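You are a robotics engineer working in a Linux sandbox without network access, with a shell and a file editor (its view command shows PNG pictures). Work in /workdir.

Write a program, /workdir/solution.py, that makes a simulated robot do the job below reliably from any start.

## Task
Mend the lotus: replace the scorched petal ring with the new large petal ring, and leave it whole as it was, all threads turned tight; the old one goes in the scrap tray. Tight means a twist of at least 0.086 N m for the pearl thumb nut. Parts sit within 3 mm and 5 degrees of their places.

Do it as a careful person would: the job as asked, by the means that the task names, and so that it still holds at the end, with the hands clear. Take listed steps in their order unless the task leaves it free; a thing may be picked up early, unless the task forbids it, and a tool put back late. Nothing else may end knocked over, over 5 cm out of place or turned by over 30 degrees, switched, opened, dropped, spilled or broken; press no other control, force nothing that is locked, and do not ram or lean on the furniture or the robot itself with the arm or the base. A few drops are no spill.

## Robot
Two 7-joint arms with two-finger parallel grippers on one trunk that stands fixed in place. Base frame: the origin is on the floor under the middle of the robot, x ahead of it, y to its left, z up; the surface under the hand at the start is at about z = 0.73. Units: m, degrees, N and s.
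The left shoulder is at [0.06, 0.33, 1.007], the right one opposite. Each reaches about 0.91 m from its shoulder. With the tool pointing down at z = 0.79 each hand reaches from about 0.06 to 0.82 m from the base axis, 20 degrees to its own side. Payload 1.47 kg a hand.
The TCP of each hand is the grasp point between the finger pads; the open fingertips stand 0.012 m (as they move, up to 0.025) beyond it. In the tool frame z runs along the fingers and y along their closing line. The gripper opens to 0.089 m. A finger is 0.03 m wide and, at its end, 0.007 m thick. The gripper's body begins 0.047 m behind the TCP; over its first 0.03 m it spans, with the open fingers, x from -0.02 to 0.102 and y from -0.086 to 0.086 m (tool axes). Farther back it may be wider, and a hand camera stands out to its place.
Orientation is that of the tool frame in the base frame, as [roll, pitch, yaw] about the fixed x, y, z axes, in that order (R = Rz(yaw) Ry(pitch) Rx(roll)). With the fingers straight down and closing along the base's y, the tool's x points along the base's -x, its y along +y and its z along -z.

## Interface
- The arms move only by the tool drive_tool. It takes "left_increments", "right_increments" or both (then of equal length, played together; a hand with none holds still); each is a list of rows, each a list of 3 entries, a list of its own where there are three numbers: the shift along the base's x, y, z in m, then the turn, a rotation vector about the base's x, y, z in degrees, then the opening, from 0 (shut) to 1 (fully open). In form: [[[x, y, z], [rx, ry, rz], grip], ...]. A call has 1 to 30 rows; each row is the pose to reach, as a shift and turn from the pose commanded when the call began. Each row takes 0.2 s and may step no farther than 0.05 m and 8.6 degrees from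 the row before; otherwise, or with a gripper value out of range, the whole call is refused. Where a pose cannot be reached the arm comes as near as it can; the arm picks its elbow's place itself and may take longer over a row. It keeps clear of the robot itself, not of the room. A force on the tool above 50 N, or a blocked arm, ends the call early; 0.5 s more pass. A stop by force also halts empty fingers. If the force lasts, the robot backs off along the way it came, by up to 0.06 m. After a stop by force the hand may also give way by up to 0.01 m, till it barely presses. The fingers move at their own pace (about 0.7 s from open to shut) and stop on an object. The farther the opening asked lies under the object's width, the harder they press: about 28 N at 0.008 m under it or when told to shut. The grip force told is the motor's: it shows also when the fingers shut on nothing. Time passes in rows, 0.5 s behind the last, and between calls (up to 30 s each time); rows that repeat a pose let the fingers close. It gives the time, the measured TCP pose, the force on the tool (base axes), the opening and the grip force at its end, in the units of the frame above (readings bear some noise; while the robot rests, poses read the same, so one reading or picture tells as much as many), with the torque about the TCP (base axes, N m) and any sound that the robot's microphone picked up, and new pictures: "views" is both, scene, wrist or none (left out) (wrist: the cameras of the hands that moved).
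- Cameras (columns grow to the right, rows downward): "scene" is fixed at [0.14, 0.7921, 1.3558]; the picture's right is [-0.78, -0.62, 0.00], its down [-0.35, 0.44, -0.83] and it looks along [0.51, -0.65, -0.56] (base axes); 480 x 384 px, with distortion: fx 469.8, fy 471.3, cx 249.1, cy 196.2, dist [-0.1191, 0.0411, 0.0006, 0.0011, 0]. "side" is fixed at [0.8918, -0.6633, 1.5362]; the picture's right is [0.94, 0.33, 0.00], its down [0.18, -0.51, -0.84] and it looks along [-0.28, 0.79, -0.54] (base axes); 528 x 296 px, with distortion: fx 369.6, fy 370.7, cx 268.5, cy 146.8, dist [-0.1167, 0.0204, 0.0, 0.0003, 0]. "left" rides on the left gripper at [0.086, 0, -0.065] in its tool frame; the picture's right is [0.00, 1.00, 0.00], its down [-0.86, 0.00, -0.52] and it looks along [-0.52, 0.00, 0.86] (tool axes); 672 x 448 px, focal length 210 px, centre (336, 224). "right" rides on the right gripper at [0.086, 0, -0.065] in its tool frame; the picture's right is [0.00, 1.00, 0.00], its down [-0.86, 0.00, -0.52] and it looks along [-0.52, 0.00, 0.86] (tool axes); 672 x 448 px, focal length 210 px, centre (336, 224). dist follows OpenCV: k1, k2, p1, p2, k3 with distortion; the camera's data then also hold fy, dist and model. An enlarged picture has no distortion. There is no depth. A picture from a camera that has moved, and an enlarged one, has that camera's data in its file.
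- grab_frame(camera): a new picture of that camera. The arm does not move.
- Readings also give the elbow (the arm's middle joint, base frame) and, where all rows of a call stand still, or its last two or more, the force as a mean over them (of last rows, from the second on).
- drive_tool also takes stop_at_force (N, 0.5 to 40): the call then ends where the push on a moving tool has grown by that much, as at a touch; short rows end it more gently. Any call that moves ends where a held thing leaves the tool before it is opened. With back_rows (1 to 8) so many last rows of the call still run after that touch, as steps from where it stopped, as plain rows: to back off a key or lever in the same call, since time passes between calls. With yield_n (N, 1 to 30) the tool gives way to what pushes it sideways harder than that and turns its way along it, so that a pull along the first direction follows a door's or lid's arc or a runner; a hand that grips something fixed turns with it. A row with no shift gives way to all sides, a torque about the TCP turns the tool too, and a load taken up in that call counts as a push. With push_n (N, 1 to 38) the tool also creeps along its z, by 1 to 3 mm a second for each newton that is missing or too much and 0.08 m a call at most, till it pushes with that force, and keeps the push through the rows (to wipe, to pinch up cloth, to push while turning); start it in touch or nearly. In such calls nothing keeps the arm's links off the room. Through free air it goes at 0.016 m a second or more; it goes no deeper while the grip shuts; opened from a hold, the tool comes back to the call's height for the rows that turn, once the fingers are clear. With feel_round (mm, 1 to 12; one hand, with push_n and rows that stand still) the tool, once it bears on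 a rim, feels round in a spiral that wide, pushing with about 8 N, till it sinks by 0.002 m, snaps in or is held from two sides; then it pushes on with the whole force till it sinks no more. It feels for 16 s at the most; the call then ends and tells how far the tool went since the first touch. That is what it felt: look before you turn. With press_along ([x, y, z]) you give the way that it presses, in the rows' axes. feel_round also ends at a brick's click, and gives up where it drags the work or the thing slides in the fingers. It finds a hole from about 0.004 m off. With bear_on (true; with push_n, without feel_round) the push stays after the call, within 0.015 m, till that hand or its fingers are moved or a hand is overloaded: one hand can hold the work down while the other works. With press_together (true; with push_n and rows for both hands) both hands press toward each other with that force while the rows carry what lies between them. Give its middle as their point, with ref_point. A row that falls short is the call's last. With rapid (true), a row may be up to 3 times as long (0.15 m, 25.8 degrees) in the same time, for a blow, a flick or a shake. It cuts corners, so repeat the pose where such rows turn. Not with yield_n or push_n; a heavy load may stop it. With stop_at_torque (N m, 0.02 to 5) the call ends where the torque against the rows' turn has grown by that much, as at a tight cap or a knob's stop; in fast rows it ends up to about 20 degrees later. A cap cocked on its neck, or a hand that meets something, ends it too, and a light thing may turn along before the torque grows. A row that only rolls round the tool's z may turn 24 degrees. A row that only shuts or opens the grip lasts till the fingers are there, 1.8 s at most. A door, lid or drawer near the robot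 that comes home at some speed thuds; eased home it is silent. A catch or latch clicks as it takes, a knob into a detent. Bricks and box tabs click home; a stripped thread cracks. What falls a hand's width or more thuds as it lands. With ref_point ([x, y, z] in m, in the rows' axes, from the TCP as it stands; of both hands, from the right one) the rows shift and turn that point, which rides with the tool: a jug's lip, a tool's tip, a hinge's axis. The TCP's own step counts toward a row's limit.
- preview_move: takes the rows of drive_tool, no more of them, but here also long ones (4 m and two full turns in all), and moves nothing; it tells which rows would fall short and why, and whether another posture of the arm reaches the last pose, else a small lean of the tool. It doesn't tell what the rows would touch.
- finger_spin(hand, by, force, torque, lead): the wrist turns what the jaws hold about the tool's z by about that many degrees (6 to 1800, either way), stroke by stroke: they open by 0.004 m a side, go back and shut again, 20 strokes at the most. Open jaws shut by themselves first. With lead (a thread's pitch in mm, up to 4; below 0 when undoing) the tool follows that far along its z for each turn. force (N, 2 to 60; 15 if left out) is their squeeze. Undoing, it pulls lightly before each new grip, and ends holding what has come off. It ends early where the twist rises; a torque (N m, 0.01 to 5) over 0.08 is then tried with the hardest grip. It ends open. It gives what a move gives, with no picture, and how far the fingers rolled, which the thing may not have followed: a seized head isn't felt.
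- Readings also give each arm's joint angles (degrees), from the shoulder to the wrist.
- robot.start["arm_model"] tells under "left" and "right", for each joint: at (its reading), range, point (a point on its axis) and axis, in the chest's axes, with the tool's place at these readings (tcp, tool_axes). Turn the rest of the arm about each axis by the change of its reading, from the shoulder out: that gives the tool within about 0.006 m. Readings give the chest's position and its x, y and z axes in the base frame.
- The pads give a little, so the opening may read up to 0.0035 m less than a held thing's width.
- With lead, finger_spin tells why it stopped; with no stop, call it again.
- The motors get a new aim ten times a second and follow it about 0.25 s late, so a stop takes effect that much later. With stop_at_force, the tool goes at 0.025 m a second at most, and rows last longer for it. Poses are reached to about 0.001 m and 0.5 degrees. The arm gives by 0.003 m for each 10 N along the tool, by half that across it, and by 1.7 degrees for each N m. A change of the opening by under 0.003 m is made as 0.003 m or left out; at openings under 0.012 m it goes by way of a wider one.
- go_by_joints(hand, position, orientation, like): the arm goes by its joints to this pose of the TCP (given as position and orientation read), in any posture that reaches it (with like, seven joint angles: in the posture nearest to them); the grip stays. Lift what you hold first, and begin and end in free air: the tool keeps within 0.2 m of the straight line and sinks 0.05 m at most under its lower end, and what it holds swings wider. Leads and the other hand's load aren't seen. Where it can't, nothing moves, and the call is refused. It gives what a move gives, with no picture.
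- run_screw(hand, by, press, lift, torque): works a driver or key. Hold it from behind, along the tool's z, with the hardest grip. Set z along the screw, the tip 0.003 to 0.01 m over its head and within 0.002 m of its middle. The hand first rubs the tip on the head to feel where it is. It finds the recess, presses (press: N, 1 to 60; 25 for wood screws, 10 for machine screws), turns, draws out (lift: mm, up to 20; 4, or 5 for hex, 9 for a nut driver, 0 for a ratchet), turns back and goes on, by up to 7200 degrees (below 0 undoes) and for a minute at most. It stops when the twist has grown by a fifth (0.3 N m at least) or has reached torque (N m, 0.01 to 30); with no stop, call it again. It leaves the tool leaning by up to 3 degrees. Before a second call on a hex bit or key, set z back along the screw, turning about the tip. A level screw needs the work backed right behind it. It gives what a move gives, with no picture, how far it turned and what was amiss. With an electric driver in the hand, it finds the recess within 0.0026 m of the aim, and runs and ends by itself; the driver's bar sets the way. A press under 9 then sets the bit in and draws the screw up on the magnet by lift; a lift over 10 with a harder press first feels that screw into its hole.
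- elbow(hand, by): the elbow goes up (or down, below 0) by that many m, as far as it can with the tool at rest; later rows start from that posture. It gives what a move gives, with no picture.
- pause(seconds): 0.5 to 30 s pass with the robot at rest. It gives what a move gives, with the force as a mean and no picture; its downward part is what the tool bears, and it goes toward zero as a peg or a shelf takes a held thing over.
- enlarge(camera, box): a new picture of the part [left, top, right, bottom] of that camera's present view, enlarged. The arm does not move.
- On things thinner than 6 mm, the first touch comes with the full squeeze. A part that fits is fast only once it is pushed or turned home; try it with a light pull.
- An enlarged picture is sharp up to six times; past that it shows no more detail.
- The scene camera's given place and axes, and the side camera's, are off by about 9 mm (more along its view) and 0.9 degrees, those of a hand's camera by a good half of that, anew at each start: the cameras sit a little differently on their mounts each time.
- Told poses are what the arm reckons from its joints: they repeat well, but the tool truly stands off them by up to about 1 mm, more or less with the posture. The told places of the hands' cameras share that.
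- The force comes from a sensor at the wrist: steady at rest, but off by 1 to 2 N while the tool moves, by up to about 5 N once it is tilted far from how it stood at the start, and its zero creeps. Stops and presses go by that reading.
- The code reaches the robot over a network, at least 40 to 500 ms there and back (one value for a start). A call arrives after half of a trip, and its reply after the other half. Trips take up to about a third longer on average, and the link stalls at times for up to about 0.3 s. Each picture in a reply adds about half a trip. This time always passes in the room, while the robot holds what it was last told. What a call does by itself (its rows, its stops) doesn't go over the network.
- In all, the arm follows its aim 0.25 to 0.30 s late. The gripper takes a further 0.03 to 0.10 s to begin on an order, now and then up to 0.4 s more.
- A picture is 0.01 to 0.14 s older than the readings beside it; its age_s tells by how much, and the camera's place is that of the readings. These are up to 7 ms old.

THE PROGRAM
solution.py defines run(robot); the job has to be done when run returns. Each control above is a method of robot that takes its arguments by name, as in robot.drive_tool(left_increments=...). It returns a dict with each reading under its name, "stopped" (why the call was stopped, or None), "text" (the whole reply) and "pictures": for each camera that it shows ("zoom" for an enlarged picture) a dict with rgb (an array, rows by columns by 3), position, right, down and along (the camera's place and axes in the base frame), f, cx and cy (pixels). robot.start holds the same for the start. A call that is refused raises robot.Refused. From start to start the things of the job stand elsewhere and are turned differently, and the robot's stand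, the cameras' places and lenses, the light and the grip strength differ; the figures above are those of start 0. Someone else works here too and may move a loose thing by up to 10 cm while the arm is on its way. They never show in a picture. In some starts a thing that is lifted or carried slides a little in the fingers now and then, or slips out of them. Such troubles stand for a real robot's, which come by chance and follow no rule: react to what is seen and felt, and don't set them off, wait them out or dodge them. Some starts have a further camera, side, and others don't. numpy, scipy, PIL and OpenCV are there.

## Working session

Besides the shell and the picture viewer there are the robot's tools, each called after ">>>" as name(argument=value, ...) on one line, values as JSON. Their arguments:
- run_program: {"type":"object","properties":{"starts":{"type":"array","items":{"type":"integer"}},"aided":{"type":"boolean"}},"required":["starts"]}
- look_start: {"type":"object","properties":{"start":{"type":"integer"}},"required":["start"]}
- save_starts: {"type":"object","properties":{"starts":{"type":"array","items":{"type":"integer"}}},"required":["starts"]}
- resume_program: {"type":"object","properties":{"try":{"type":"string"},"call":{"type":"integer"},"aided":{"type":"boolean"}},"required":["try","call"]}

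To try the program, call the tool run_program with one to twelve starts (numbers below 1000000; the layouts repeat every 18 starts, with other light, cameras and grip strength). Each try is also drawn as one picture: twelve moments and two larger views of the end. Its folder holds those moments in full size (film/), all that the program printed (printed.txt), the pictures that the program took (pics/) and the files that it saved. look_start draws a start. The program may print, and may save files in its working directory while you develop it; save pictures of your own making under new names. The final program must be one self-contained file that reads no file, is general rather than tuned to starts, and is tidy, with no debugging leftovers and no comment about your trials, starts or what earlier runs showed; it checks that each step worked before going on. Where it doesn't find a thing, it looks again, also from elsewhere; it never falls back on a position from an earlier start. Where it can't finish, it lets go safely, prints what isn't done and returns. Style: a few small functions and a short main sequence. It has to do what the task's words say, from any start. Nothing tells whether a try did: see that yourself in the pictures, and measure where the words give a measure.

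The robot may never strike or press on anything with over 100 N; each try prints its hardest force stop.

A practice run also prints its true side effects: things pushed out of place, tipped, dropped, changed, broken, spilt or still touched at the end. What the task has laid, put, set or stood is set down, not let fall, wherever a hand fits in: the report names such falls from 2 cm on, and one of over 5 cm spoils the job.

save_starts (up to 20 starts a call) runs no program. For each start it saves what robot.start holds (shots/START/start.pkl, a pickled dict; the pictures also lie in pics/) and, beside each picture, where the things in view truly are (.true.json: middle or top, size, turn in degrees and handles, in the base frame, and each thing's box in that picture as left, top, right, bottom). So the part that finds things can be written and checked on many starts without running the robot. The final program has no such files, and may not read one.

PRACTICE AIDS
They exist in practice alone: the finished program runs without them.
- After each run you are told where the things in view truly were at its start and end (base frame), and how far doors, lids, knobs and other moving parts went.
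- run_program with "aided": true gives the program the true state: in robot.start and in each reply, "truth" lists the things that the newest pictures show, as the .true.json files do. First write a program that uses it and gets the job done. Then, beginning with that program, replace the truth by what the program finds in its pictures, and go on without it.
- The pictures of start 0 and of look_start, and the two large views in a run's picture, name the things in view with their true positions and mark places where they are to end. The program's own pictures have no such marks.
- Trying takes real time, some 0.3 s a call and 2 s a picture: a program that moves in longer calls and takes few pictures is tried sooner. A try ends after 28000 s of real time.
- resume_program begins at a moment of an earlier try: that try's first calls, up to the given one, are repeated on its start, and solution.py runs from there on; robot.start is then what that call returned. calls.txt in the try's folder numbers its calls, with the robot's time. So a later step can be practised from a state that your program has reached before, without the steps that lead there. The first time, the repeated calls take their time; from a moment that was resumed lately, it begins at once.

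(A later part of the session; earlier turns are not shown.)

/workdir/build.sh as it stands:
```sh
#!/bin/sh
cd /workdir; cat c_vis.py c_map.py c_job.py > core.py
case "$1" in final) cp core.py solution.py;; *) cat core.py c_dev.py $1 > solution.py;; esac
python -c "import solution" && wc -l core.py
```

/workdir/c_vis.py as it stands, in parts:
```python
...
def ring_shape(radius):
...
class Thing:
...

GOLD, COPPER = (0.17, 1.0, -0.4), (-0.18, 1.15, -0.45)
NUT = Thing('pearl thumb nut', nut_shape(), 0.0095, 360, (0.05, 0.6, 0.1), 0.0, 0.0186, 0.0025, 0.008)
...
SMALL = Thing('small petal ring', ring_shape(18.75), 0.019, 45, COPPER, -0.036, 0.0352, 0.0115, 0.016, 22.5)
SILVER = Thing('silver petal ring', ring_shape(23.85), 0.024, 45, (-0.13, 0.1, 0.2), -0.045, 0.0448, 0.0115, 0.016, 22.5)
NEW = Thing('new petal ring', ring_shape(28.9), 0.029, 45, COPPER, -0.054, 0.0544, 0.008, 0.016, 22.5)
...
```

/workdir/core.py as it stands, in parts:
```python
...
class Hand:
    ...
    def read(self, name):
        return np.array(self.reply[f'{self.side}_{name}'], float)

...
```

```bash
cd /workdir && cat c_map.py && cat c_dev.py && cat x_drop.py && cat brief.sh
```

```text
# ---------------------------------------------------------------- the table, by its colours

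TABLE = 0.73
CELL = 0.002
UNSEEN, TAKEN, MAT, BARE = range(4)


def colours(rgb):
    """Greenness, warmth and lightness; a shadow changes the first two only a little."""
    red, green, blue = np.log(rgb.astype(np.float32) + 6).transpose(2, 0, 1)
    return np.dstack([green - (red + blue) / 2, red - blue, (red + green + blue) / 3])


def blurred(image, size):
    return cv2.GaussianBlur(image.astype(np.float32), (0, 0), size / CELL)


def distance_to(mask):
    return cv2.distanceTransform((~mask).astype(np.uint8), cv2.DIST_L2, 5) * CELL


class Table:
    """A map of what the camera has seen on the table."""

    def __init__(self):
        self.cells = np.mgrid[0.1:1.0:CELL, -0.3:0.7:CELL, 0:1].reshape(3, 450, 500).transpose(1, 2, 0) + UP * TABLE
        self.kind = np.full(self.cells.shape[:2], UNSEEN)
        self.large = np.zeros(self.kind.shape, bool)    # such as the floor, or the leaflet and the wall, which are tall
        self.to_tall = np.ones(self.kind.shape)
        self.colour = np.zeros(3)

    def from_above(self, view, height):
        """The colours and the kinds of ground that a view shows at a height over each cell."""
        pixels = view.project(self.cells + UP * height)
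        seen = view.shows(pixels) & (pixels[..., 1] < view.horizon)
        colour = sample(colours(cv2.GaussianBlur(view.rgb, (0, 0), 1.2)), pixels)
        greenest = np.percentile(colour[seen][:, 0], 85)
        self.colour = np.median(colour[seen & (abs(colour[..., 0] - greenest) < 0.04)], 0)
        green, warm, light = (colour - self.colour).transpose(2, 0, 1)
        gleam = cv2.morphologyEx(np.float32(light), cv2.MORPH_TOPHAT, np.ones((15, 15)))
        bare = (green > -0.065) & (green < 0.12) & (abs(warm) < 0.35) & (gleam < 0.22)
        mat = (green < -0.1) & (warm < 0.05 + 1.2 * (green + 0.1)) & (abs(light + 0.2) < 0.7)
        ground = cv2.morphologyEx(np.uint8(bare | mat), cv2.MORPH_CLOSE, np.ones((4, 4))) > 0
        kind = np.select([~seen, ~ground, cv2.medianBlur(np.uint8(bare), 5) > 0], [UNSEEN, TAKEN, BARE], MAT)
        return colour - self.colour, kind

    def update(self, view):
        _, kind = self.from_above(view, 0)
        self.kind = np.where(kind == UNSEEN, self.kind, kind)
        self.large = (self.kind == TAKEN) & (distance_to(distance_to(self.kind > TAKEN) > 0.08) < 0.085)
        self.to_tall = distance_to(self.large & (self.cells[..., 0] > 0.35))

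    def to_things(self, but, pose):
        """For each cell, the distance to the next thing, but for one at some pose."""
        ignored = apart(self.cells, pose.place(MIDDLE)) < 1.3 * but.radius + 0.012 if but else False
        return distance_to((self.kind == TAKEN) & np.logical_not(ignored))

    def likely(self, view, colour, radius, height, near=None):
        """Places that show a patch of some colour and size, the likeliest first."""
        shown, kind = self.from_above(view, height)
        like = np.exp(-np.sum(((blurred(shown, 0.003) - colour) / [0.25, 0.6, 1.2]) ** 2, 2)) * (kind == TAKEN)
        score = blurred(like, 0.55 * radius) - blurred(np.maximum(like, 0.25 * (kind == TAKEN)), 1.6 * radius)
        score *= (apart(self.cells, SHOULDER) < 0.85) * ~self.large
        if near is not None:
            score *= np.exp(-apart(self.cells, near) / 0.3)
        return self.peaks(score, radius + 0.012, 0.04)

    def peaks(self, score, spacing, least):
        """Up to six places with the highest scores, some way apart."""
        places = []
        while len(places) < 6 and score.max() > least:
            places.append(self.cells[np.unravel_index(score.argmax(), score.shape)])
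            score = score * (apart(self.cells, places[-1]) > spacing)
        return places

    def under(self, values, points):
        index = np.clip((points[..., :2] - self.cells[0, 0, :2]) // CELL, 0, np.array(values.shape) - 1).astype(int)
        return values[index[..., 0], index[..., 1]]


# ================================================================ DEV HARNESS
import builtins, pickle, time, traceback
from PIL import Image
TR, LOG, NOW = {}, [], {'t': 0}
TRUE_NAME = {POD: 'jade seed pod', CROWN: 'gilt stamen crown', NEW: 'large petal ring'}
def log(*a):
    with open('log.txt', 'a') as f: builtins.print(f"{NOW['t']:6.1f}", *a, file=f)
def print(*a):
    log('PRINT', *a); builtins.print(NOW['t'], *a)
def show(p):
    return 'None' if p is None else f"({p.at[0]*1000:.1f} {p.at[1]*1000:.1f} {p.at[2]*1000:.1f} y{p.yaw:.1f} t{p.tilt:.1f})"
def truth(thing):
    t = TR.get(TRUE_NAME.get(thing, thing.name))
    return t and dict(c=np.array(t['centre']), foot=t['foot_top_z'][0], yaw=t['yaw'], tilt=t['tilt'])
class Spy:
    def __init__(s, robot):
        s._r, s.start, s.Refused = robot, robot.start, robot.Refused; s.note(robot.start)
    def note(s, r):
        NOW['t'] = r.get('time_s', NOW['t'])
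        t = r.get('truth')
        if t: TR.update({x['name']: x for x in (t['things'] if isinstance(t, dict) else t)})
    def __getattr__(s, name):
        def call(**kw):
            r = getattr(s._r, name)(**kw); s.note(r)
            if name in ('drive_tool', 'finger_spin'):
                extra = [l[:160] for l in r['text'].split('\n') if not l.startswith(('left', 'right', 'chest', 'time_s', 'stop', 'picture', 'truth'))]
                st = str(r['stopped'] or '')
                log('    .', name[0], len(kw.get('left_increments', [])), *[str(r['left_' + k]).replace(', ', ' ') for k in ['position', 'orientation', 'ft_force', 'grip_width', 'finger_force']], np.round(r['left_joint angles']).astype(int).tolist() if len(kw.get('left_increments', [])) > 8 else '', 'TOUCH' if 'force on the tool ch' in st else 'STOP ' + st[:120] if st else '', *extra)
            return r
        return call
def _wrap(name, describe=lambda a, out: ''):
    f = globals()[name]
    def g(*a, **k):
        log('>', name, *[x.name for x in a if isinstance(x, Thing)])
        return f(*a, **k)
    g.__name__ = name; globals()[name] = g
for _n in 'slide_out clear scrap mount find_lotus take_off pick_up set_down park over_stem feel_down put_on unscrew start_thread screw_on recover survey is_threaded withdraw check_lotus'.split(): _wrap(_n)
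_fit, _recognise, _close, _wide, _roomiest, _inspect, _run = fit, recognise, Camera.close, Camera.wide, roomiest, inspect, run
LAST = {}
def save(view, name, cam):
    name = f'{len(LOG):03d}_{name}'
    Image.fromarray(view.rgb).save(name + '.png')
    LOG.append(dict(name=name, f=view.f, centre=view.centre, cam=(view.camera.at, view.camera.turn.as_quat()), horizon=view.horizon, truth=dict(TR), tool=(cam.hand.pose.at, cam.hand.pose.turn.as_quat()), t=NOW['t'], fits=[]))
    LAST['name'] = name
def close(self, point, radius):
    v = _close(self, point, radius); save(v, 'close', self); return v
def wide(self):
    v = _wide(self); save(v, 'wide', self); log('  wide', LAST['name']); return v
Camera.close, Camera.wide = close, wide
def fit(view, shape, poses, reach, spread):
    s, p = _fit(view, shape, poses, reach, spread); LAST['fit'] = s, p
    if p: LOG[-1]['fits'].append((s, p.at, p.turn.as_quat()))
    if len(shape.skin) == 0: log('  calib', round(s, 2))
    return s, p
def err(thing, p):
    t = truth(thing)
    if not t or not p: return ''
    c = p.place(UP * (thing.shape.skin[:, 2].max() / 2 if thing is not TRAY else 0))
    return f"ERR {(c[0]-t['c'][0])*1000:.1f} {(c[1]-t['c'][1])*1000:.1f} {(p.at[2]-t['foot'])*1000:.1f} yaw {wrapped(p.yaw-t['yaw'], thing.period):.1f} truetilt {t['tilt']}"
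def recognise(bench, thing, guesses, reach, spread):
    LAST['fit'] = 0, None; t0 = time.process_time()
    p = _recognise(bench, thing, guesses, reach, spread)
    s, q = LAST['fit'] if thing is not TRAY else (0, p)
    LOG[-1].update(thing=thing.name, ok=bool(p), table=bench.table.colour, guess=(guesses[0].at, guesses[0].turn.as_quat()))
    log('  see', LAST['name'][:3], thing.name, 'OK' if p else 'NO', f'{s:.2f}', show(q), err(thing, q), f'n={len(guesses)} {time.process_time()-t0:.1f}s')
    pickle.dump(LOG, open('log.pkl', 'wb'))
    return p
def roomiest(*a, **k):
    t0 = time.process_time(); p = _roomiest(*a, **k)
    log('  best', show(p), 'twist', round(twist(p)), 'z', np.round(p.turn.apply(UP), 2), 'awk', round(float(awkwardness(p))), f'{time.process_time()-t0:.1f}s')
    return p
def inspect(bench):
    out = _inspect(bench)
    for (th, p), f in zip(out.items(), LOG[-1]['fits']): log('  inspect', LAST['name'][:3], th.name, f'{f[0]:.2f}', show(p), err(th, p))
    pickle.dump(LOG, open('log.pkl', 'wb'))
    return out
def run(robot):
    try: MAIN(Spy(robot))
    except Exception:
        log(traceback.format_exc()); raise
MAIN = _run


def MAIN(robot):
    rng = np.random.default_rng(int(abs(robot.start['left_position'][0] * 1e4 + robot.start['left_position'][1] * 1e7)) + SEED)
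    bench = Bench(robot); hand = bench.hand
    get_ready(bench, robot)
    insist(find_lotus, bench, NUT)
    def drop(part):
        spot = free_spot(bench)
        kind = rng.choice(['lean', 'lean', 'flat'])
        if kind == 'lean':
            travel(bench, Pose(spot, down(heading(spot) + 90, -rng.uniform(35, 60))).raised_to(TABLE + rng.uniform(0.08, 0.16)))
        else:
            travel(bench, overhead(*(bench.stem + (spot - bench.stem) * rng.uniform(0.25, 1))[:2], CARRY))
        hand.release(); robot.pause(seconds=2)
        log('DROP', part.name, kind)
    for part in (NUT, POD, CROWN, SMALL, SILVER, NEW, OLD):
        try:
            take(bench, part, whereabouts(bench, part))
            drop(part)
            insist(scrap if part is OLD else clear, bench, part)
            log('RESULT', part.name, 'ok', truth(part))
        except Unfinished as e:
            print('RESULT', part.name, 'FAILED', e)
            if hand.load: hand.release()
    withdraw(bench)
SEED = 0
def insist(step, bench, part):
    for _ in range(6):
        try:
            if bench.hand.load: park(bench)
            if step(bench, part): return
        except Unfinished as mishap:
            log('MISHAP', mishap)
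            if 'not to be seen' in str(mishap): raise
            if not bench.hand.load: recover(bench, part)
    raise Unfinished('too many tries')
#!/bin/sh
grep -v '    \. ' $1/log.txt | grep -E 'DROP|MISHAP|RESULT|best|see.*OK|PRINT' | grep -v 'tray' | awk '(!/best/ || (!/t180.0/ && !/ 920.0 /)) && !/see.*t0\.[0-9]\)/' | sed -E 's/ petal ring|pearl thumb |stamen |seed //g; s/n=[0-9]+ [0-9.]+s//; s/\{.*//; s/ z \[.*\]//; s/ERR.*truetilt/tt/' | cut -c1-110
```

```bash
cd /workdir && sed -n 270,420p c_job.py
```

```text
def survey(bench, pose):
    """Bring the map up to date from a pose."""
    travel(bench, pose)
    view = bench.camera.wide()
    bench.table.update(view)
    return view


# ---------------------------------------------------------------- finding things

ON_STEM, ON_TABLE, LOOSE = [2, 2, 1, 1.5, 1.5, 5], [3, 3, 1.5, 2, 2, 5], [3, 3, 4, 5, 5, 5]
LOOK_ALIKES = {NUT: POD, POD: NUT, NEW: OLD, OLD: NEW}
UPPER_PARTS = (NUT, POD, CROWN, SMALL, SILVER)


def has_colour(bench, view, part, pose):
    shown = sample(colours(view.rgb), view.project(pose.place(part.shape.skin[None, ::20]))).mean((0, 1))
    own, other = (np.linalg.norm((shown - bench.table.colour - one.colour) / [0.15, 0.45, 1.2])
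                  for one in (part, LOOK_ALIKES.get(part, part)))
    return own <= min(2, other)


def recognise(bench, thing, guesses, reach, spread):
    """Look closely for a thing near some poses; give its pose if its outline and colour are there."""
    view = bench.camera.close(guesses[0].place(MIDDLE), thing.radius + reach + 0.01)
    if thing is TRAY:
        rough = [pose for _, pose in slide(view, thing.shape, guesses, reach, 1.0, 0.3)[:3]]
        return next((pose for score, pose in slide(view, thing.shape, rough, 3 * MM, 1.0, 0.3) if score > 0.6), None)
    enough, (score, pose) = 0.2 if thing is OLD else 0.45, fit(view, thing.shape, guesses, reach, spread)
    if thing.flat and enough / 3 < score < enough:
        enough, (score, pose) = enough + 0.1, fit(view, thing.shape, leaning(pose), 0.004, LOOSE)
    return pose if score > enough and has_colour(bench, view, thing, pose) else None


def find(bench, thing):
    """Look for a thing on the table: where it was last, and then from several lookouts."""
    last = [bench.last[thing].place(MIDDLE) * LEVEL + UP * TABLE] if thing in bench.last else []
    turns = standing(thing) + ([] if thing is TRAY else toppled(thing))
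    for lookout in [vantage(bench, place) for place in last] + LOOKOUTS:
        view = survey(bench, lookout)
        for place in last + bench.table.likely(view, thing.colour, thing.radius, 0.01, *last):
            guesses = [resting(thing, place, turn) for turn in turns]
            if pose := recognise(bench, thing, guesses, 0.008 + thing.radius / 2, ON_TABLE):
                bench.last[thing] = pose
                return pose
    raise Unfinished(f'the {thing.name} is not to be seen')


def is_on_stem(bench, pose):
    return apart(pose.at, bench.stem) < 0.005 and pose.at[2] > TABLE + 0.04


def look_at_stem(bench, part):
    """The pose of a part if it is on the stem, whether seated or caught higher up."""
    bench.hand.grip(max(0.04, part.width + 0.012))
    heights = np.arange(NUT_FOOT + part.seat, STEM_TIP + MM, 0.003)
    for twisted, tried, spread in ((35, heights[:1], ON_STEM), (35, heights, LOOSE), (95, heights, LOOSE)):
        travel(bench, overhead(*bench.stem[:2], OVER_LOTUS, twisted))
        guesses = [Pose(bench.stem, turn).raised_to(height) for height in tried for turn in standing(part)]
        pose = recognise(bench, part, guesses, 0.005, spread)
        if pose and is_on_stem(bench, pose):
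            bench.last[part] = pose
            return pose


def whereabouts(bench, part):
    near_stem = apart(bench.last[part].at, bench.stem) < 0.05
    return near_stem and look_at_stem(bench, part) or find(bench, part)


def inspect(bench):
    """The poses of the lotus's upper parts, each as far as those above it leave it in sight."""
    bench.hand.grip(0.06)
    travel(bench, overhead(*bench.stem[:2], OVER_LOTUS))
    view, poses, cover = bench.camera.close(bench.stem - UP * 0.015, 0.042), {}, np.zeros((0, 3))
    for part in UPPER_PARTS:
        foot = (poses[NUT].at if poses else bench.stem) * LEVEL + UP * (NUT_FOOT + part.seat)
        skin, normals = np.r_[part.shape.skin, cover - foot], np.r_[part.shape.normals, 0 * cover]
        score, poses[part] = fit(view, part.shape._replace(skin=skin, normals=normals),
                                 [Pose(foot, turn) for turn in standing(part)], 0.002 if poses else 0.012, ON_STEM)
        if score < 0.3:
            raise Mishap(f'the {part.name} is not to be seen on the lotus')
        cover = np.r_[cover, poses[part].place(part.shape.skin)]
    return poses


def note_seats(bench):
    """Note how the parts sit; the large ring's petals belong between those of the next."""
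    bench.seats = inspect(bench)
    bench.stem = np.mean([seat.at for seat in bench.seats.values()], 0) * LEVEL + UP * NUT_FOOT
    bench.last.update(bench.seats)
    staggered = about('z', bench.seats[SILVER].yaw + NEW.period / 2)
    bench.last[OLD] = bench.seats[NEW] = Pose(bench.stem + UP * NEW.seat, staggered)


def find_lotus(bench, top):
    """Find the lotus by its golden crown and its top part."""
    for lookout in LOOKOUTS:
        view = survey(bench, lookout)
        for place in bench.table.likely(view, GOLD, CROWN.radius, 0.095):
            if pose := recognise(bench, top, [Pose(place, UNTURNED).raised_to(NUT_FOOT)], 0.025, ON_STEM):
                bench.stem = pose.at
                note_seats(bench)
                return True
    raise Unfinished('the lotus is not to be seen')


# ---------------------------------------------------------------- taking

def grasps(part, pose, leans=range(-HIGH_LEAN, HIGH_LEAN + 1, 5)):
    """(penalty, pose) of the hand for the ways to take a part; a fallen one is taken so that it can be stood up."""
    axis = pose.turn.apply(UP)
    if abs(axis[2]) > 0.8:
        yaws = pose.yaw + part.flat + np.arange(0, 360, min(part.period, 45))
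    else:
        yaws = np.degrees(np.arctan2(axis[1], axis[0])) + np.array([0, 180, -15, 15, 165, 195])
    if axis[2] > 0.8:
        point, off_centre = pose.place(UP * (part.bite + 0.006)), 0
    else:
        point, off_centre = pose.place(UP * part.belt), min(0.008, part.radius - 0.01)
    point[2] = max(point[2], TABLE + 0.007)
    for yaw, lean in product(yaws, leans):
        turn, pad = down(yaw, lean), [np.sign(lean) * off_centre, 0, finger_length(part.width) - 0.006]
        x, y, z = turn.inv().apply(axis)
        upright = np.degrees(np.arctan2(-x, -z))
        left_over = abs(upright - np.clip(upright, LOW_LEAN, HIGH_LEAN))
        yield abs(lean) + 3 * left_over + 50 * abs(y), Pose(point - turn.apply(pad), turn)


def ease(hand, zero):
    """Give way to a push from the side."""
    for _ in range(4):
        side = (hand.force - zero) * LEVEL
        if np.linalg.norm(side) > 1.8:
            hand.shift(side * 0.18 * MM)


def close_on(hand, part, pose, grasp):
    """Go down to a grasp with care and grip; give the force that the free hand read there."""
    hand.move(grasp.raised_to(hand.aim.at[2]))
    zero = hand.force
    if not hand.go(grasp, step=0.005, stop_at_force=4) or (hand.force - zero)[2] > 1.5:
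        if hand.pose.at[2] > grasp.at[2] + 0.005:
            raise Mishap(f'the fingers met something on the way to the {part.name}')
        hand.move(hand.pose.shifted(UP * 1.3 * MM))
    zero = hand.force
    hand.grip(part.width - 0.003)
    if not hand.holds(part):
        raise Mishap(f'the fingers missed the {part.name}')
```

```bash
cd /workdir && sed -n 420,450p c_job.py && python - <<'E'
s=open('c_vis.py').read()
s=s.replace("SILVER = Thing('silver petal ring', ring_shape(23.85), 0.024, 45, (-0.13, 0.1, 0.2), -0.045","SILVER = Thing('silver petal ring', ring_shape(23.85), 0.024, 45, GREY, -0.045")
s=s.replace("GOLD, COPPER = (0.17, 1.0, -0.4), (-0.18, 1.15, -0.45)","GOLD, COPPER, GREY = (0.17, 1.0, -0.4), (-0.18, 1.15, -0.45), (-0.13, 0.1, 0.2)")
open('c_vis.py','w').write(s)
E
./build.sh; awk 'length>120' core.py; python -m pyflakes core.py 2>&1 | head; python --version
```

```text
        raise Mishap(f'the fingers missed the {part.name}')
    hold = hand.pose.inv() * pose
    hand.load, hand.hold = part, hold.shifted(np.array([0, -hold.place(UP * part.belt)[1], 0]))
    return zero


def take_off(bench, part, pose):
    """Take a part off the stem."""
    hand = bench.hand
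    grasp = min((grasp for _, grasp in grasps(part, Pose(pose.at, about('z', pose.yaw)), [0])), key=awkwardness)
    hand.grip(part.width + 0.012)
    zero = close_on(hand, part, pose, grasp)
    ease(hand, zero)
    if part is NUT:
        unscrew(bench, zero)
    if not hand.shift(UP * (STEM_TIP + 0.003 - (hand.aim * hand.hold).at[2]), step=0.005, stop_at_force=10):
        hand.release()
        raise Mishap(f'the {part.name} sticks on the stem')


def pick_up(bench, part, pose, favourite):
    """Take a part from the table, after a last look from just above it."""
    hand, opening = bench.hand, part.width + 0.014
    planned = roomiest(bench, grasps(part, pose), opening, part, favourite)
    hand.grip(opening)
    travel(bench, planned.shifted(UP * 0.03))
    guesses = [Pose(pose.at + UP * rise * MM, about('z', spin) * pose.turn)
               for rise in (0, 2, 4, 7) for spin in (0, -4, 4)]
    seen = recognise(bench, part, guesses, 0.008, ON_TABLE)
    if not seen:
        raise Mishap(f'the {part.name} is no longer where it was')
1271 core.py
python3.13: No module named pyflakes
Python 3.13.15
```

>>> run_program(starts=[1,4,14,29,31,17], aided=true)

```text
start 1: the program ran to its end; ended at 741 s after 420 calls; force stops 0; side effects: none; picture: runs/017_start1/film.png
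truly, at the start (base frame, m): large petal ring middle [0.592, 0.103, 0.739], turned -9.0 degrees; silver petal ring middle [0.698, 0.08, 0.804], turned -67.0 degrees; small petal ring middle [0.698, 0.08, 0.813], turned -90.0 degrees; gilt stamen crown middle [0.698, 0.08, 0.822], turned -67.0 degrees; jade seed pod middle [0.698, 0.08, 0.831], turned -90.0 degrees; pearl thumb nut middle [0.698, 0.08, 0.851], turned -90.0 degrees; scorched petal ring middle [0.698, 0.08, 0.795], turned -90.0 degrees; scrap dish top [0.665, -0.042, 0.734], turned -79.0 degrees
truly, at the end (base frame, m): large petal ring middle [0.698, 0.08, 0.795], turned 0.0 degrees; silver petal ring middle [0.698, 0.08, 0.804], turned -23.0 degrees; small petal ring middle [0.698, 0.08, 0.813], turned -90.0 degrees; gilt stamen crown middle [0.698, 0.08, 0.822], turned -82.0 degrees; jade seed pod middle [0.698, 0.08, 0.831], turned -126.0 degrees; pearl thumb nut middle [0.698, 0.08, 0.851], turned 119.0 degrees; scorched petal ring middle [0.664, -0.042, 0.743], turned -53.0 degrees; scrap dish top [0.665, -0.042, 0.734], turned -79.0 degrees; scrap tray middle [0.665, -0.042, 0.742], turned -79.0 degrees
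732.2 The lotus is mended, and the scorched ring lies in the scrap tray.

start 4: the program ran to its end; ended at 851 s after 465 calls; force stops 0; side effects: lotus pod is still touched; picture: runs/017_start4/film.png
truly, at the start (base frame, m): large petal ring middle [0.588, 0.265, 0.741], turned -158.0 degrees; silver petal ring middle [0.598, 0.08, 0.804], turned -67.0 degrees; small petal ring middle [0.598, 0.08, 0.813], turned -90.0 degrees; gilt stamen crown middle [0.598, 0.08, 0.822], turned -67.0 degrees; jade seed pod middle [0.598, 0.08, 0.831], turned -90.0 degrees; pearl thumb nut middle [0.598, 0.08, 0.851], turned -90.0 degrees; scorched petal ring middle [0.598, 0.08, 0.795], turned -90.0 degrees; scrap dish top [0.699, 0.036, 0.734], turned 174.0 degrees; long roller middle [0.575, -0.241, 0.761], turned -180.0 degrees; short roller middle [0.647, -0.23, 0.761], turned -180.0 degrees
truly, at the end (base frame, m): large petal ring middle [0.598, 0.08, 0.795], turned -180.0 degrees; silver petal ring middle [0.598, 0.08, 0.804], turned -67.0 degrees; small petal ring middle [0.598, 0.08, 0.813], turned -90.0 degrees; gilt stamen crown middle [0.599, 0.08, 0.822], turned -82.0 degrees; jade seed pod middle [0.073, 0.061, 0.149], turned 114.0 degrees; pearl thumb nut middle [0.465, 0.052, 0.741], turned 133.0 degrees; scorched petal ring middle [0.701, 0.035, 0.743], turned 23.0 degrees; scrap dish top [0.699, 0.036, 0.734], turned 174.0 degrees; long roller middle [0.575, -0.241, 0.761], turned -180.0 degrees; scrap tray middle [0.699, 0.036, 0.742], turned 174.0 degrees; roller rest middle [0.61, -0.24, 0.746], turned -90.0 degrees; short roller middle [0.647, -0.23, 0.761], turned -180.0 degrees
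483.8 the stamen crown sits askew in the fingers; trying again
564.0 the seed pod slipped out of the fingers; it may have moved the part below
587.7 the seed pod is no longer where it was; trying again
716.9 the seed pod slipped out of the fingers; it may have moved the part below
839.0 The job is not done: the seed pod is not to be seen.

start 14: the program ran to its end; ended at 698 s after 425 calls; force stops 0; side effects: none; picture: runs/017_start14/film.png
truly, at the start (base frame, m): large petal ring middle [0.635, 0.291, 0.741], turned -41.0 degrees; silver petal ring middle [0.648, 0.13, 0.804], turned -67.0 degrees; small petal ring middle [0.648, 0.13, 0.813], turned -90.0 degrees; gilt stamen crown middle [0.648, 0.13, 0.822], turned -67.0 degrees; jade seed pod middle [0.648, 0.13, 0.831], turned -90.0 degrees; pearl thumb nut middle [0.648, 0.13, 0.851], turned -90.0 degrees; scorched petal ring middle [0.648, 0.13, 0.795], turned -90.0 degrees; scrap dish top [0.783, 0.216, 0.736], turned -5.0 degrees; long roller middle [0.625, -0.191, 0.761], turned -180.0 degrees; index card middle [0.26, 0.67, 0.926], turned 0.0 degrees
truly, at the end (base frame, m): large petal ring middle [0.648, 0.13, 0.795], turned 90.0 degrees; silver petal ring middle [0.648, 0.13, 0.804], turned -68.0 degrees; small petal ring middle [0.648, 0.13, 0.813], turned -90.0 degrees; gilt stamen crown middle [0.648, 0.13, 0.822], turned -68.0 degrees; jade seed pod middle [0.648, 0.13, 0.831], turned -90.0 degrees; pearl thumb nut middle [0.648, 0.13, 0.851], turned 153.0 degrees; scorched petal ring middle [0.785, 0.219, 0.745], turned -67.0 degrees; scrap dish top [0.783, 0.216, 0.736], turned -5.0 degrees; scrap tray middle [0.783, 0.216, 0.744], turned -5.0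 degrees; long roller middle [0.625, -0.191, 0.761], turned -180.0 degrees
338.0 the new petal ring is no longer where it was; trying again
691.4 The lotus is mended, and the scorched ring lies in the scrap tray.

start 29: the program ran to its end; ended at 420 s after 200 calls; force stops 0; side effects: none; picture: runs/017_start29/film.png
truly, at the start (base frame, m): large petal ring middle [0.777, 0.113, 0.739], turned 151.0 degrees; silver petal ring middle [0.648, 0.13, 0.804], turned -67.0 degrees; small petal ring middle [0.648, 0.13, 0.813], turned -90.0 degrees; gilt stamen crown middle [0.648, 0.13, 0.822], turned -67.0 degrees; jade seed pod middle [0.648, 0.13, 0.831], turned -90.0 degrees; pearl thumb nut middle [0.648, 0.13, 0.851], turned -90.0 degrees; scorched petal ring middle [0.648, 0.13, 0.795], turned -90.0 degrees; scrap dish top [0.542, 0.032, 0.734], turned -106.0 degrees; scrap tray middle [0.542, 0.032, 0.742], turned -106.0 degrees; long roller middle [0.625, -0.191, 0.761], turned -180.0 degrees
truly, at the end (base frame, m): large petal ring middle [0.777, 0.113, 0.739], turned 151.0 degrees; silver petal ring middle [0.648, 0.13, 0.804], turned -67.0 degrees; small petal ring middle [0.648, 0.13, 0.813], turned -90.0 degrees; gilt stamen crown middle [0.648, 0.13, 0.822], turned -67.0 degrees; jade seed pod middle [0.648, 0.13, 0.831], turned -90.0 degrees; pearl thumb nut middle [0.648, 0.13, 0.857], turned 136.0 degrees; scorched petal ring middle [0.648, 0.13, 0.795], turned -90.0 degrees; scrap dish top [0.542, 0.032, 0.734], turned -106.0 degrees; scrap tray middle [0.542, 0.032, 0.742], turned -106.0 degrees; long roller middle [0.625, -0.191, 0.761], turned -180.0 degrees
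177.2 the pearl thumb nut slipped out of the fingers; trying again
392.2 The job is not done: the pearl thumb nut is not to be seen.

start 31: the program ran to its end; ended at 713 s after 417 calls; force stops 0; side effects: none; picture: runs/017_start31/film.png
truly, at the start (base frame, m): large petal ring middle [0.68, 0.264, 0.741], turned 141.0 degrees; silver petal ring middle [0.598, 0.08, 0.804], turned -67.0 degrees; small petal ring middle [0.598, 0.08, 0.813], turned -90.0 degrees; gilt stamen crown middle [0.598, 0.08, 0.822], turned -67.0 degrees; jade seed pod middle [0.598, 0.08, 0.831], turned -90.0 degrees; pearl thumb nut middle [0.598, 0.08, 0.851], turned -90.0 degrees; scorched petal ring middle [0.598, 0.08, 0.795], turned -90.0 degrees; scrap dish top [0.656, -0.049, 0.734], turned -72.0 degrees; index card middle [0.21, 0.62, 0.926], turned 0.0 degrees; long roller middle [0.575, -0.241, 0.761], turned -180.0 degrees
truly, at the end (base frame, m): large petal ring middle [0.598, 0.08, 0.795], turned 135.0 degrees; silver petal ring middle [0.598, 0.08, 0.804], turned -68.0 degrees; small petal ring middle [0.598, 0.08, 0.813], turned -90.0 degrees; gilt stamen crown middle [0.598, 0.08, 0.822], turned -113.0 degrees; jade seed pod middle [0.598, 0.08, 0.831], turned -91.0 degrees; pearl thumb nut middle [0.598, 0.08, 0.851], turned 162.0 degrees; scorched petal ring middle [0.654, -0.049, 0.743], turned -53.0 degrees; scrap dish top [0.656, -0.049, 0.734], turned -72.0 degrees; long roller middle [0.575, -0.241, 0.761], turned -180.0 degrees; roller rest middle [0.61, -0.24, 0.746], turned -90.0 degrees; lotus leaflet middle [0.877, 0.177, 0.863], turned -102.0 degrees; short roller middle [0.647, -0.23, 0.761], turned -180.0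 degrees; scrap tray middle [0.656, -0.049, 0.742], turned -72.0 degrees
214.2 the stamen crown slipped out of the fingers; trying again
705.7 The lotus is mended, and the scorched ring lies in the scrap tray.

start 17: the program ran to its end; ended at 784 s after 449 calls; force stops 0; side effects: none; picture: runs/017_start17/film.png
truly, at the start (base frame, m): large petal ring middle [0.569, 0.428, 0.741], turned -174.0 degrees; silver petal ring middle [0.548, 0.18, 0.804], turned -67.0 degrees; small petal ring middle [0.548, 0.18, 0.813], turned -90.0 degrees; gilt stamen crown middle [0.548, 0.18, 0.822], turned -67.0 degrees; jade seed pod middle [0.548, 0.18, 0.831], turned -90.0 degrees; pearl thumb nut middle [0.548, 0.18, 0.851], turned -90.0 degrees; scorched petal ring middle [0.548, 0.18, 0.795], turned -90.0 degrees; scrap dish top [0.694, 0.109, 0.734], turned 1.0 degrees; long roller middle [0.525, -0.141, 0.761], turned -180.0 degrees; short roller middle [0.597, -0.13, 0.761], turned -180.0 degrees; roller rest middle [0.56, -0.14, 0.746], turned -90.0 degrees; bronze bearing middle [0.683, -0.07, 0.739], turned -90.0 degrees; white nylon saddle middle [0.683, -0.14, 0.749], turned -90.0 degrees; scrap tray middle [0.694, 0.109, 0.742], turned 1.0 degrees; bronze bearing middle [0.751, -0.07, 0.739], turned -90.0 degrees
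truly, at the end (base frame, m): large petal ring middle [0.548, 0.18, 0.795], turned 90.0 degrees; silver petal ring middle [0.548, 0.18, 0.804], turned -68.0 degrees; small petal ring middle [0.548, 0.18, 0.813], turned -90.0 degrees; gilt stamen crown middle [0.548, 0.18, 0.822], turned -53.0 degrees; jade seed pod middle [0.548, 0.18, 0.831], turned -90.0 degrees; pearl thumb nut middle [0.548, 0.18, 0.851], turned 170.0 degrees; scorched petal ring middle [0.695, 0.109, 0.743], turned -67.0 degrees; scrap dish top [0.694, 0.109, 0.734], turned 1.0 degrees; scrap tray middle [0.694, 0.109, 0.742], turned 1.0 degrees; long roller middle [0.525, -0.141, 0.761], turned -180.0 degrees; lotus leaflet middle [0.871, 0.208, 0.863], turned -88.0 degrees; roller rest middle [0.56, -0.14, 0.746], turned -90.0 degrees; short roller middle [0.597, -0.13, 0.761], turned -180.0 degrees
355.7 the new petal ring slipped out of the fingers; it may have moved the part below
776.0 The lotus is mended, and the scorched ring lies in the scrap tray.
```

```bash
cd /workdir && awk '$1>120 && $1<260' runs/017_start29/log.txt | cut -c1-220 | head -90
```

```text
 122.4     . d 14 [0.6469 0.1292 0.8703] [179.8 -0.1 -174.2] [0.0 -0.4 0.0] 0.0277 0.1 [19, 34, 0, 85, 0, 60, -155] 
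 123.6     . d 2 [0.647 0.1293 0.8704] [179.8 0.0 -174.0] [-0.2 -0.2 0.7] 0.0184 23.4  
 127.1     . d 14 [0.6472 0.13 0.8712] [179.8 0.0 126.1] [1.9 2.4 0.2] 0.0184 22.8 [56, 46, -52, 84, 38, 68, 124] 
 127.1 > is_threaded
 128.0     . d 1 [0.6473 0.13 0.8712] [179.8 -0.1 126.4] [-0.5 2.7 0.0] 0.0184 23.4  
 128.9     . d 1 [0.6473 0.13 0.8712] [179.8 0.0 126.2] [0.0 1.4 0.1] 0.0184 23.1  
 129.7     . d 1 [0.6473 0.13 0.8712] [179.8 0.0 126.1] [0.8 0.7 -2.1] 0.0184 23.1  
 130.6     . d 1 [0.6473 0.13 0.8712] [179.8 0.0 126.1] [1.9 0.2 -6.8] 0.0184 23.1  
 131.5     . d 1 [0.6473 0.1301 0.8712] [179.8 0.0 126.1] [-1.5 0.7 0.0] 0.0184 23.3  
 132.7     . d 2 [0.6473 0.13 0.8713] [179.8 0.0 126.1] [-0.1 0.1 0.1] 0.0277 0.0  
 133.6     . d 1 [0.6473 0.1289 0.8712] [179.8 0.0 126.1] [-0.1 0.2 0.3] 0.0277 0.1  
 137.1     . d 14 [0.647 0.1287 0.8714] [179.8 0.2 -174.0] [-0.1 0.2 0.2] 0.0277 0.0 [18, 34, 2, 86, -1, 60, -154] 
 138.4     . d 2 [0.6471 0.1292 0.8717] [179.9 0.0 -174.0] [-0.2 1.4 0.2] 0.0184 23.1  
 141.8     . d 14 [0.6473 0.1297 0.8724] [179.8 0.1 126.4] [1.5 2.3 0.3] 0.0184 23.0 [55, 46, -52, 84, 38, 68, 124] 
 141.8 > is_threaded
 142.7     . d 1 [0.6473 0.1297 0.8724] [179.8 0.1 126.1] [-0.5 1.3 1.8] 0.0184 23.0  
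 143.6     . d 1 [0.6473 0.1298 0.8724] [179.8 0.1 126.0] [1.0 0.4 -1.5] 0.0184 22.5  
 144.5     . d 1 [0.6473 0.1298 0.8724] [179.8 0.1 126.0] [1.0 0.1 -4.4] 0.0184 22.9  
 145.3     . d 1 [0.6473 0.1298 0.8724] [179.8 0.1 126.0] [-1.1 0.2 0.3] 0.0184 23.1  
 146.6     . d 2 [0.6474 0.1297 0.8712] [179.8 0.1 126.0] [-0.3 0.1 0.5] 0.0277 0.1  
 147.4     . d 1 [0.6469 0.129 0.8721] [179.8 0.1 126.0] [0.1 0.0 0.3] 0.0277 0.0  
 150.9     . d 14 [0.6474 0.1285 0.8725] [179.9 0.1 -174.4] [-0.5 -0.1 0.8] 0.0277 0.1 [18, 34, 1, 85, -1, 61, -155] 
 152.2     . d 2 [0.6473 0.1292 0.8719] [179.8 0.1 -173.7] [0.0 1.1 1.7] 0.0184 22.9  
 155.6     . d 14 [0.6475 0.1296 0.8725] [179.8 0.1 126.0] [2.7 0.7 0.5] 0.0184 22.5 [55, 46, -52, 84, 37, 68, 124] 
 155.6 > is_threaded
 156.5     . d 1 [0.6475 0.1297 0.8725] [179.9 0.0 126.0] [0.1 0.6 0.6] 0.0184 23.2  
 157.4     . d 1 [0.6475 0.1297 0.8725] [179.9 0.0 126.0] [0.6 0.3 -1.4] 0.0184 22.5  
 158.3     . d 1 [0.6475 0.1296 0.8725] [179.9 0.0 126.0] [1.3 0.1 -6.3] 0.0184 23.4  
 159.1     . d 1 [0.6475 0.1296 0.8725] [179.9 0.0 126.0] [-1.8 0.5 0.7] 0.0184 22.9  
 160.4     . d 2 [0.6475 0.1296 0.8726] [179.9 0.0 126.0] [-0.5 0.2 0.6] 0.0277 0.0  
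 161.3     . d 1 [0.6465 0.1295 0.8724] [179.9 0.0 126.0] [-0.5 0.2 0.6] 0.0277 0.1  
 164.8     . d 14 [0.6468 0.1283 0.8731] [179.8 0.1 -174.1] [-0.1 -0.8 0.6] 0.0277 0.0 [17, 34, 2, 85, -2, 61, -154] 
 166.0     . d 2 [0.6467 0.1292 0.8728] [179.8 0.1 -173.9] [-1.0 1.4 0.6] 0.0184 23.0  
 169.5     . d 14 [0.6471 0.1297 0.873] [179.7 -0.1 126.2] [-0.9 2.3 0.9] 0.0184 23.3 [56, 47, -53, 83, 38, 69, 124] 
 169.5 > is_threaded
 170.4     . d 1 [0.6467 0.1298 0.8731] [179.7 0.1 126.1] [1.3 1.6 0.5] 0.0184 22.6  
 171.3     . d 1 [0.6468 0.1298 0.8731] [179.8 0.0 126.0] [0.4 1.0 0.4] 0.0184 23.3  
 172.2     . d 1 [0.6469 0.1298 0.8748] [179.8 0.1 126.0] [0.1 0.6 0.3] 0.0184 22.8  
 173.0     . d 1 [0.6465 0.1294 0.8758] [179.8 0.0 126.0] [-0.9 0.0 -0.1] 0.0184 22.8  
 173.9     . d 1 [0.6468 0.1295 0.8774] [179.8 0.0 126.0] [-0.4 -0.2 0.2] 0.0184 22.6  
 174.8     . d 1 [0.6468 0.1296 0.8796] [179.8 0.1 126.0] [-0.2 -0.1 0.4] 0.0184 22.9  
 175.6     . d 1 [0.6467 0.1294 0.8782] [179.8 0.0 126.0] [-0.3 -0.1 0.2] 0.0184 23.2  
 175.6 > park
 175.6   best (516.0 168.0 920.0 y-60.0 t180.0) twist 320 z [ 0. -0. -1.] awk 28 0.0s
 175.6 > survey
 177.2     . d 8 [0.5886 0.1471 0.9195] [179.8 0.2 126.0] [-0.2 0.0 0.5] 0.0097 0.1  STOP stopped in row 4 (left hand): the held thing left the tool; the commanded pose is now the measured one
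 177.2 PRINT the pearl thumb nut slipped out of the fingers; trying again
 177.2 > recover pearl thumb nut
 178.7     . d 2 [0.5888 0.1469 0.9197] [179.8 0.1 126.0] [-0.3 0.0 0.5] 0.0302 0.1  
 180.4     . d 5 [0.5892 0.1469 1.0805] [179.7 0.1 126.0] [-0.4 0.0 0.2] 0.0302 0.1  
 186.9 > clear pearl thumb nut
 186.9   best (588.7 147.1 920.0 y15.0 t180.0) twist 34 z [ 0.  0. -1.] awk 0 0.0s
 186.9 > survey
 189.4     . d 9 [0.5887 0.1462 0.92] [180.0 0.1 -164.8] [-0.3 0.0 0.4] 0.0302 0.1 [31, 20, -13, 100, 5, 61, -149] 
 189.4   wide 016_wide
 189.4   see 017 pearl thumb nut NO 0.24 (609.3 148.1 742.3 y153.5 t106.2) ERR -48.1 22.8 -103.7 yaw 17.5 truetilt 0 n=182 2.1s
 189.4   see 018 pearl thumb nut NO 0.19 (597.6 -92.6 744.6 y-86.7 t121.9) ERR -49.8 -231.8 -101.4 yaw 137.3 truetilt 0 n=182 2.6s
 189.4   see 019 pearl thumb nut NO 0.18 (716.0 -108.8 738.8 y166.0 t79.7) ERR 57.6 -236.2 -107.2 yaw 30.0 truetilt 0 n=182 2.2s
 189.4   see 020 pearl thumb nut NO 0.27 (640.6 174.9 739.9 y-79.9 t91.4) ERR -5.5 34.2 -106.1 yaw 144.1 truetilt 0 n=182 2.3s
 189.4   see 021 pearl thumb nut NO 0.24 (588.3 -121.1 739.0 y7.1 t79.5) ERR -49.1 -249.8 -107.0 yaw -128.9 truetilt 0 n=182 2.5s
 189.4   see 022 pearl thumb nut NO 0.19 (599.9 -184.2 738.9 y98.1 t80.1) ERR -49.6 -303.5 -107.1 yaw -37.9 truetilt 0 n=182 2.6s
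 189.4   see 023 pearl thumb nut NO 0.22 (591.0 -141.4 738.9 y9.9 t79.8) ERR -46.4 -269.5 -107.1 yaw -126.1 truetilt 0 n=182 2.3s
 189.4 > survey
 213.8     . d 9 [0.5199 0.2003 1.0799] [179.8 -0.1 -174.0] [0.2 -0.4 0.6] 0.0302 0.1 [28, 0, -12, 98, 0, 82, -158] 
 213.8   wide 024_wide
 213.8   see 025 pearl thumb nut NO 0.22 (605.3 144.0 742.5 y160.4 t108.7) ERR -52.4 17.5 -103.5 yaw 24.4 truetilt 0 n=182 2.3s
 213.8   see 026 pearl thumb nut NO 0.25 (692.0 92.0 739.1 y67.2 t77.0) ERR 48.1 -28.3 -106.9 yaw -68.8 truetilt 0 n=182 2.4s
 213.8   see 027 pearl thumb nut NO 0.25 (701.9 141.6 738.8 y-127.7 t79.4) ERR 47.3 3.1 -107.2 yaw 96.3 truetilt 0 n=182 2.2s
 213.8   see 028 pearl thumb nut NO 0.18 (587.8 -102.3 738.8 y7.2 t78.2) ERR -49.6 -230.9 -107.2 yaw -128.8 truetilt 0 n=182 2.0s
 213.8   see 029 pearl thumb nut NO 0.19 (740.7 102.1 738.9 y164.3 t79.9) ERR 82.4 -25.0 -107.1 yaw 28.3 truetilt 0 n=182 2.0s
 213.8   see 030 pearl thumb nut NO 0.18 (716.8 -107.1 738.7 y157.9 t79.9) ERR 58.9 -233.1 -107.3 yaw 21.9 truetilt 0 n=182 1.8s
 213.8   see 031 pearl thumb nut NO 0.23 (602.4 -142.0 739.0 y18.5 t80.8) ERR -35.4 -268.6 -107.0 yaw -117.5 truetilt 0 n=182 2.1s
 213.8 > survey
 235.1     . d 5 [0.6395 0.1693 1.04] [-179.8 0.2 -173.5] [-0.5 -0.3 0.9] 0.0302 0.1  
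 235.1   wide 032_wide
 235.1   see 033 pearl thumb nut NO 0.11 (607.2 145.3 739.9 y159.8 t92.7) ERR -51.0 19.0 -106.1 yaw 23.8 truetilt 0 n=182 2.2s
 235.1   see 034 pearl thumb nut NO 0.30 (689.2 114.5 729.9 y0.0 t0.4) ERR 41.1 -15.5 -116.1 yaw -136.0 truetilt 0 n=182 2.1s
 235.1   see 035 pearl thumb nut NO 0.36 (691.0 113.8 730.0 y-0.0 t0.5) ERR 43.1 -16.1 -116.0 yaw -136.0 truetilt 0 n=182 2.6s
 235.1   see 036 pearl thumb nut NO 0.17 (597.3 -102.4 729.8 y-0.1 t0.6) ERR -50.7 -232.5 -116.2 yaw -136.1 truetilt 0 n=182 2.3s
 235.1   see 037 pearl thumb nut NO 0.32 (651.0 95.7 738.5 y55.8 t79.8) ERR 9.1 -25.4 -107.5 yaw -80.2 truetilt 0 n=182 2.6s
 235.1   see 038 pearl thumb nut NO 0.16 (719.2 -107.4 738.7 y159.4 t80.0) ERR 61.1 -233.6 -107.3 yaw 23.4 truetilt 0 n=182 2.3s
 235.1   see 039 pearl thumb nut NO 0.21 (798.6 118.3 738.9 y-175.6 t80.3) ERR 139.9 -12.5 -107.1 yaw 48.4 truetilt 0 n=182 2.3s
 235.1 > survey
```

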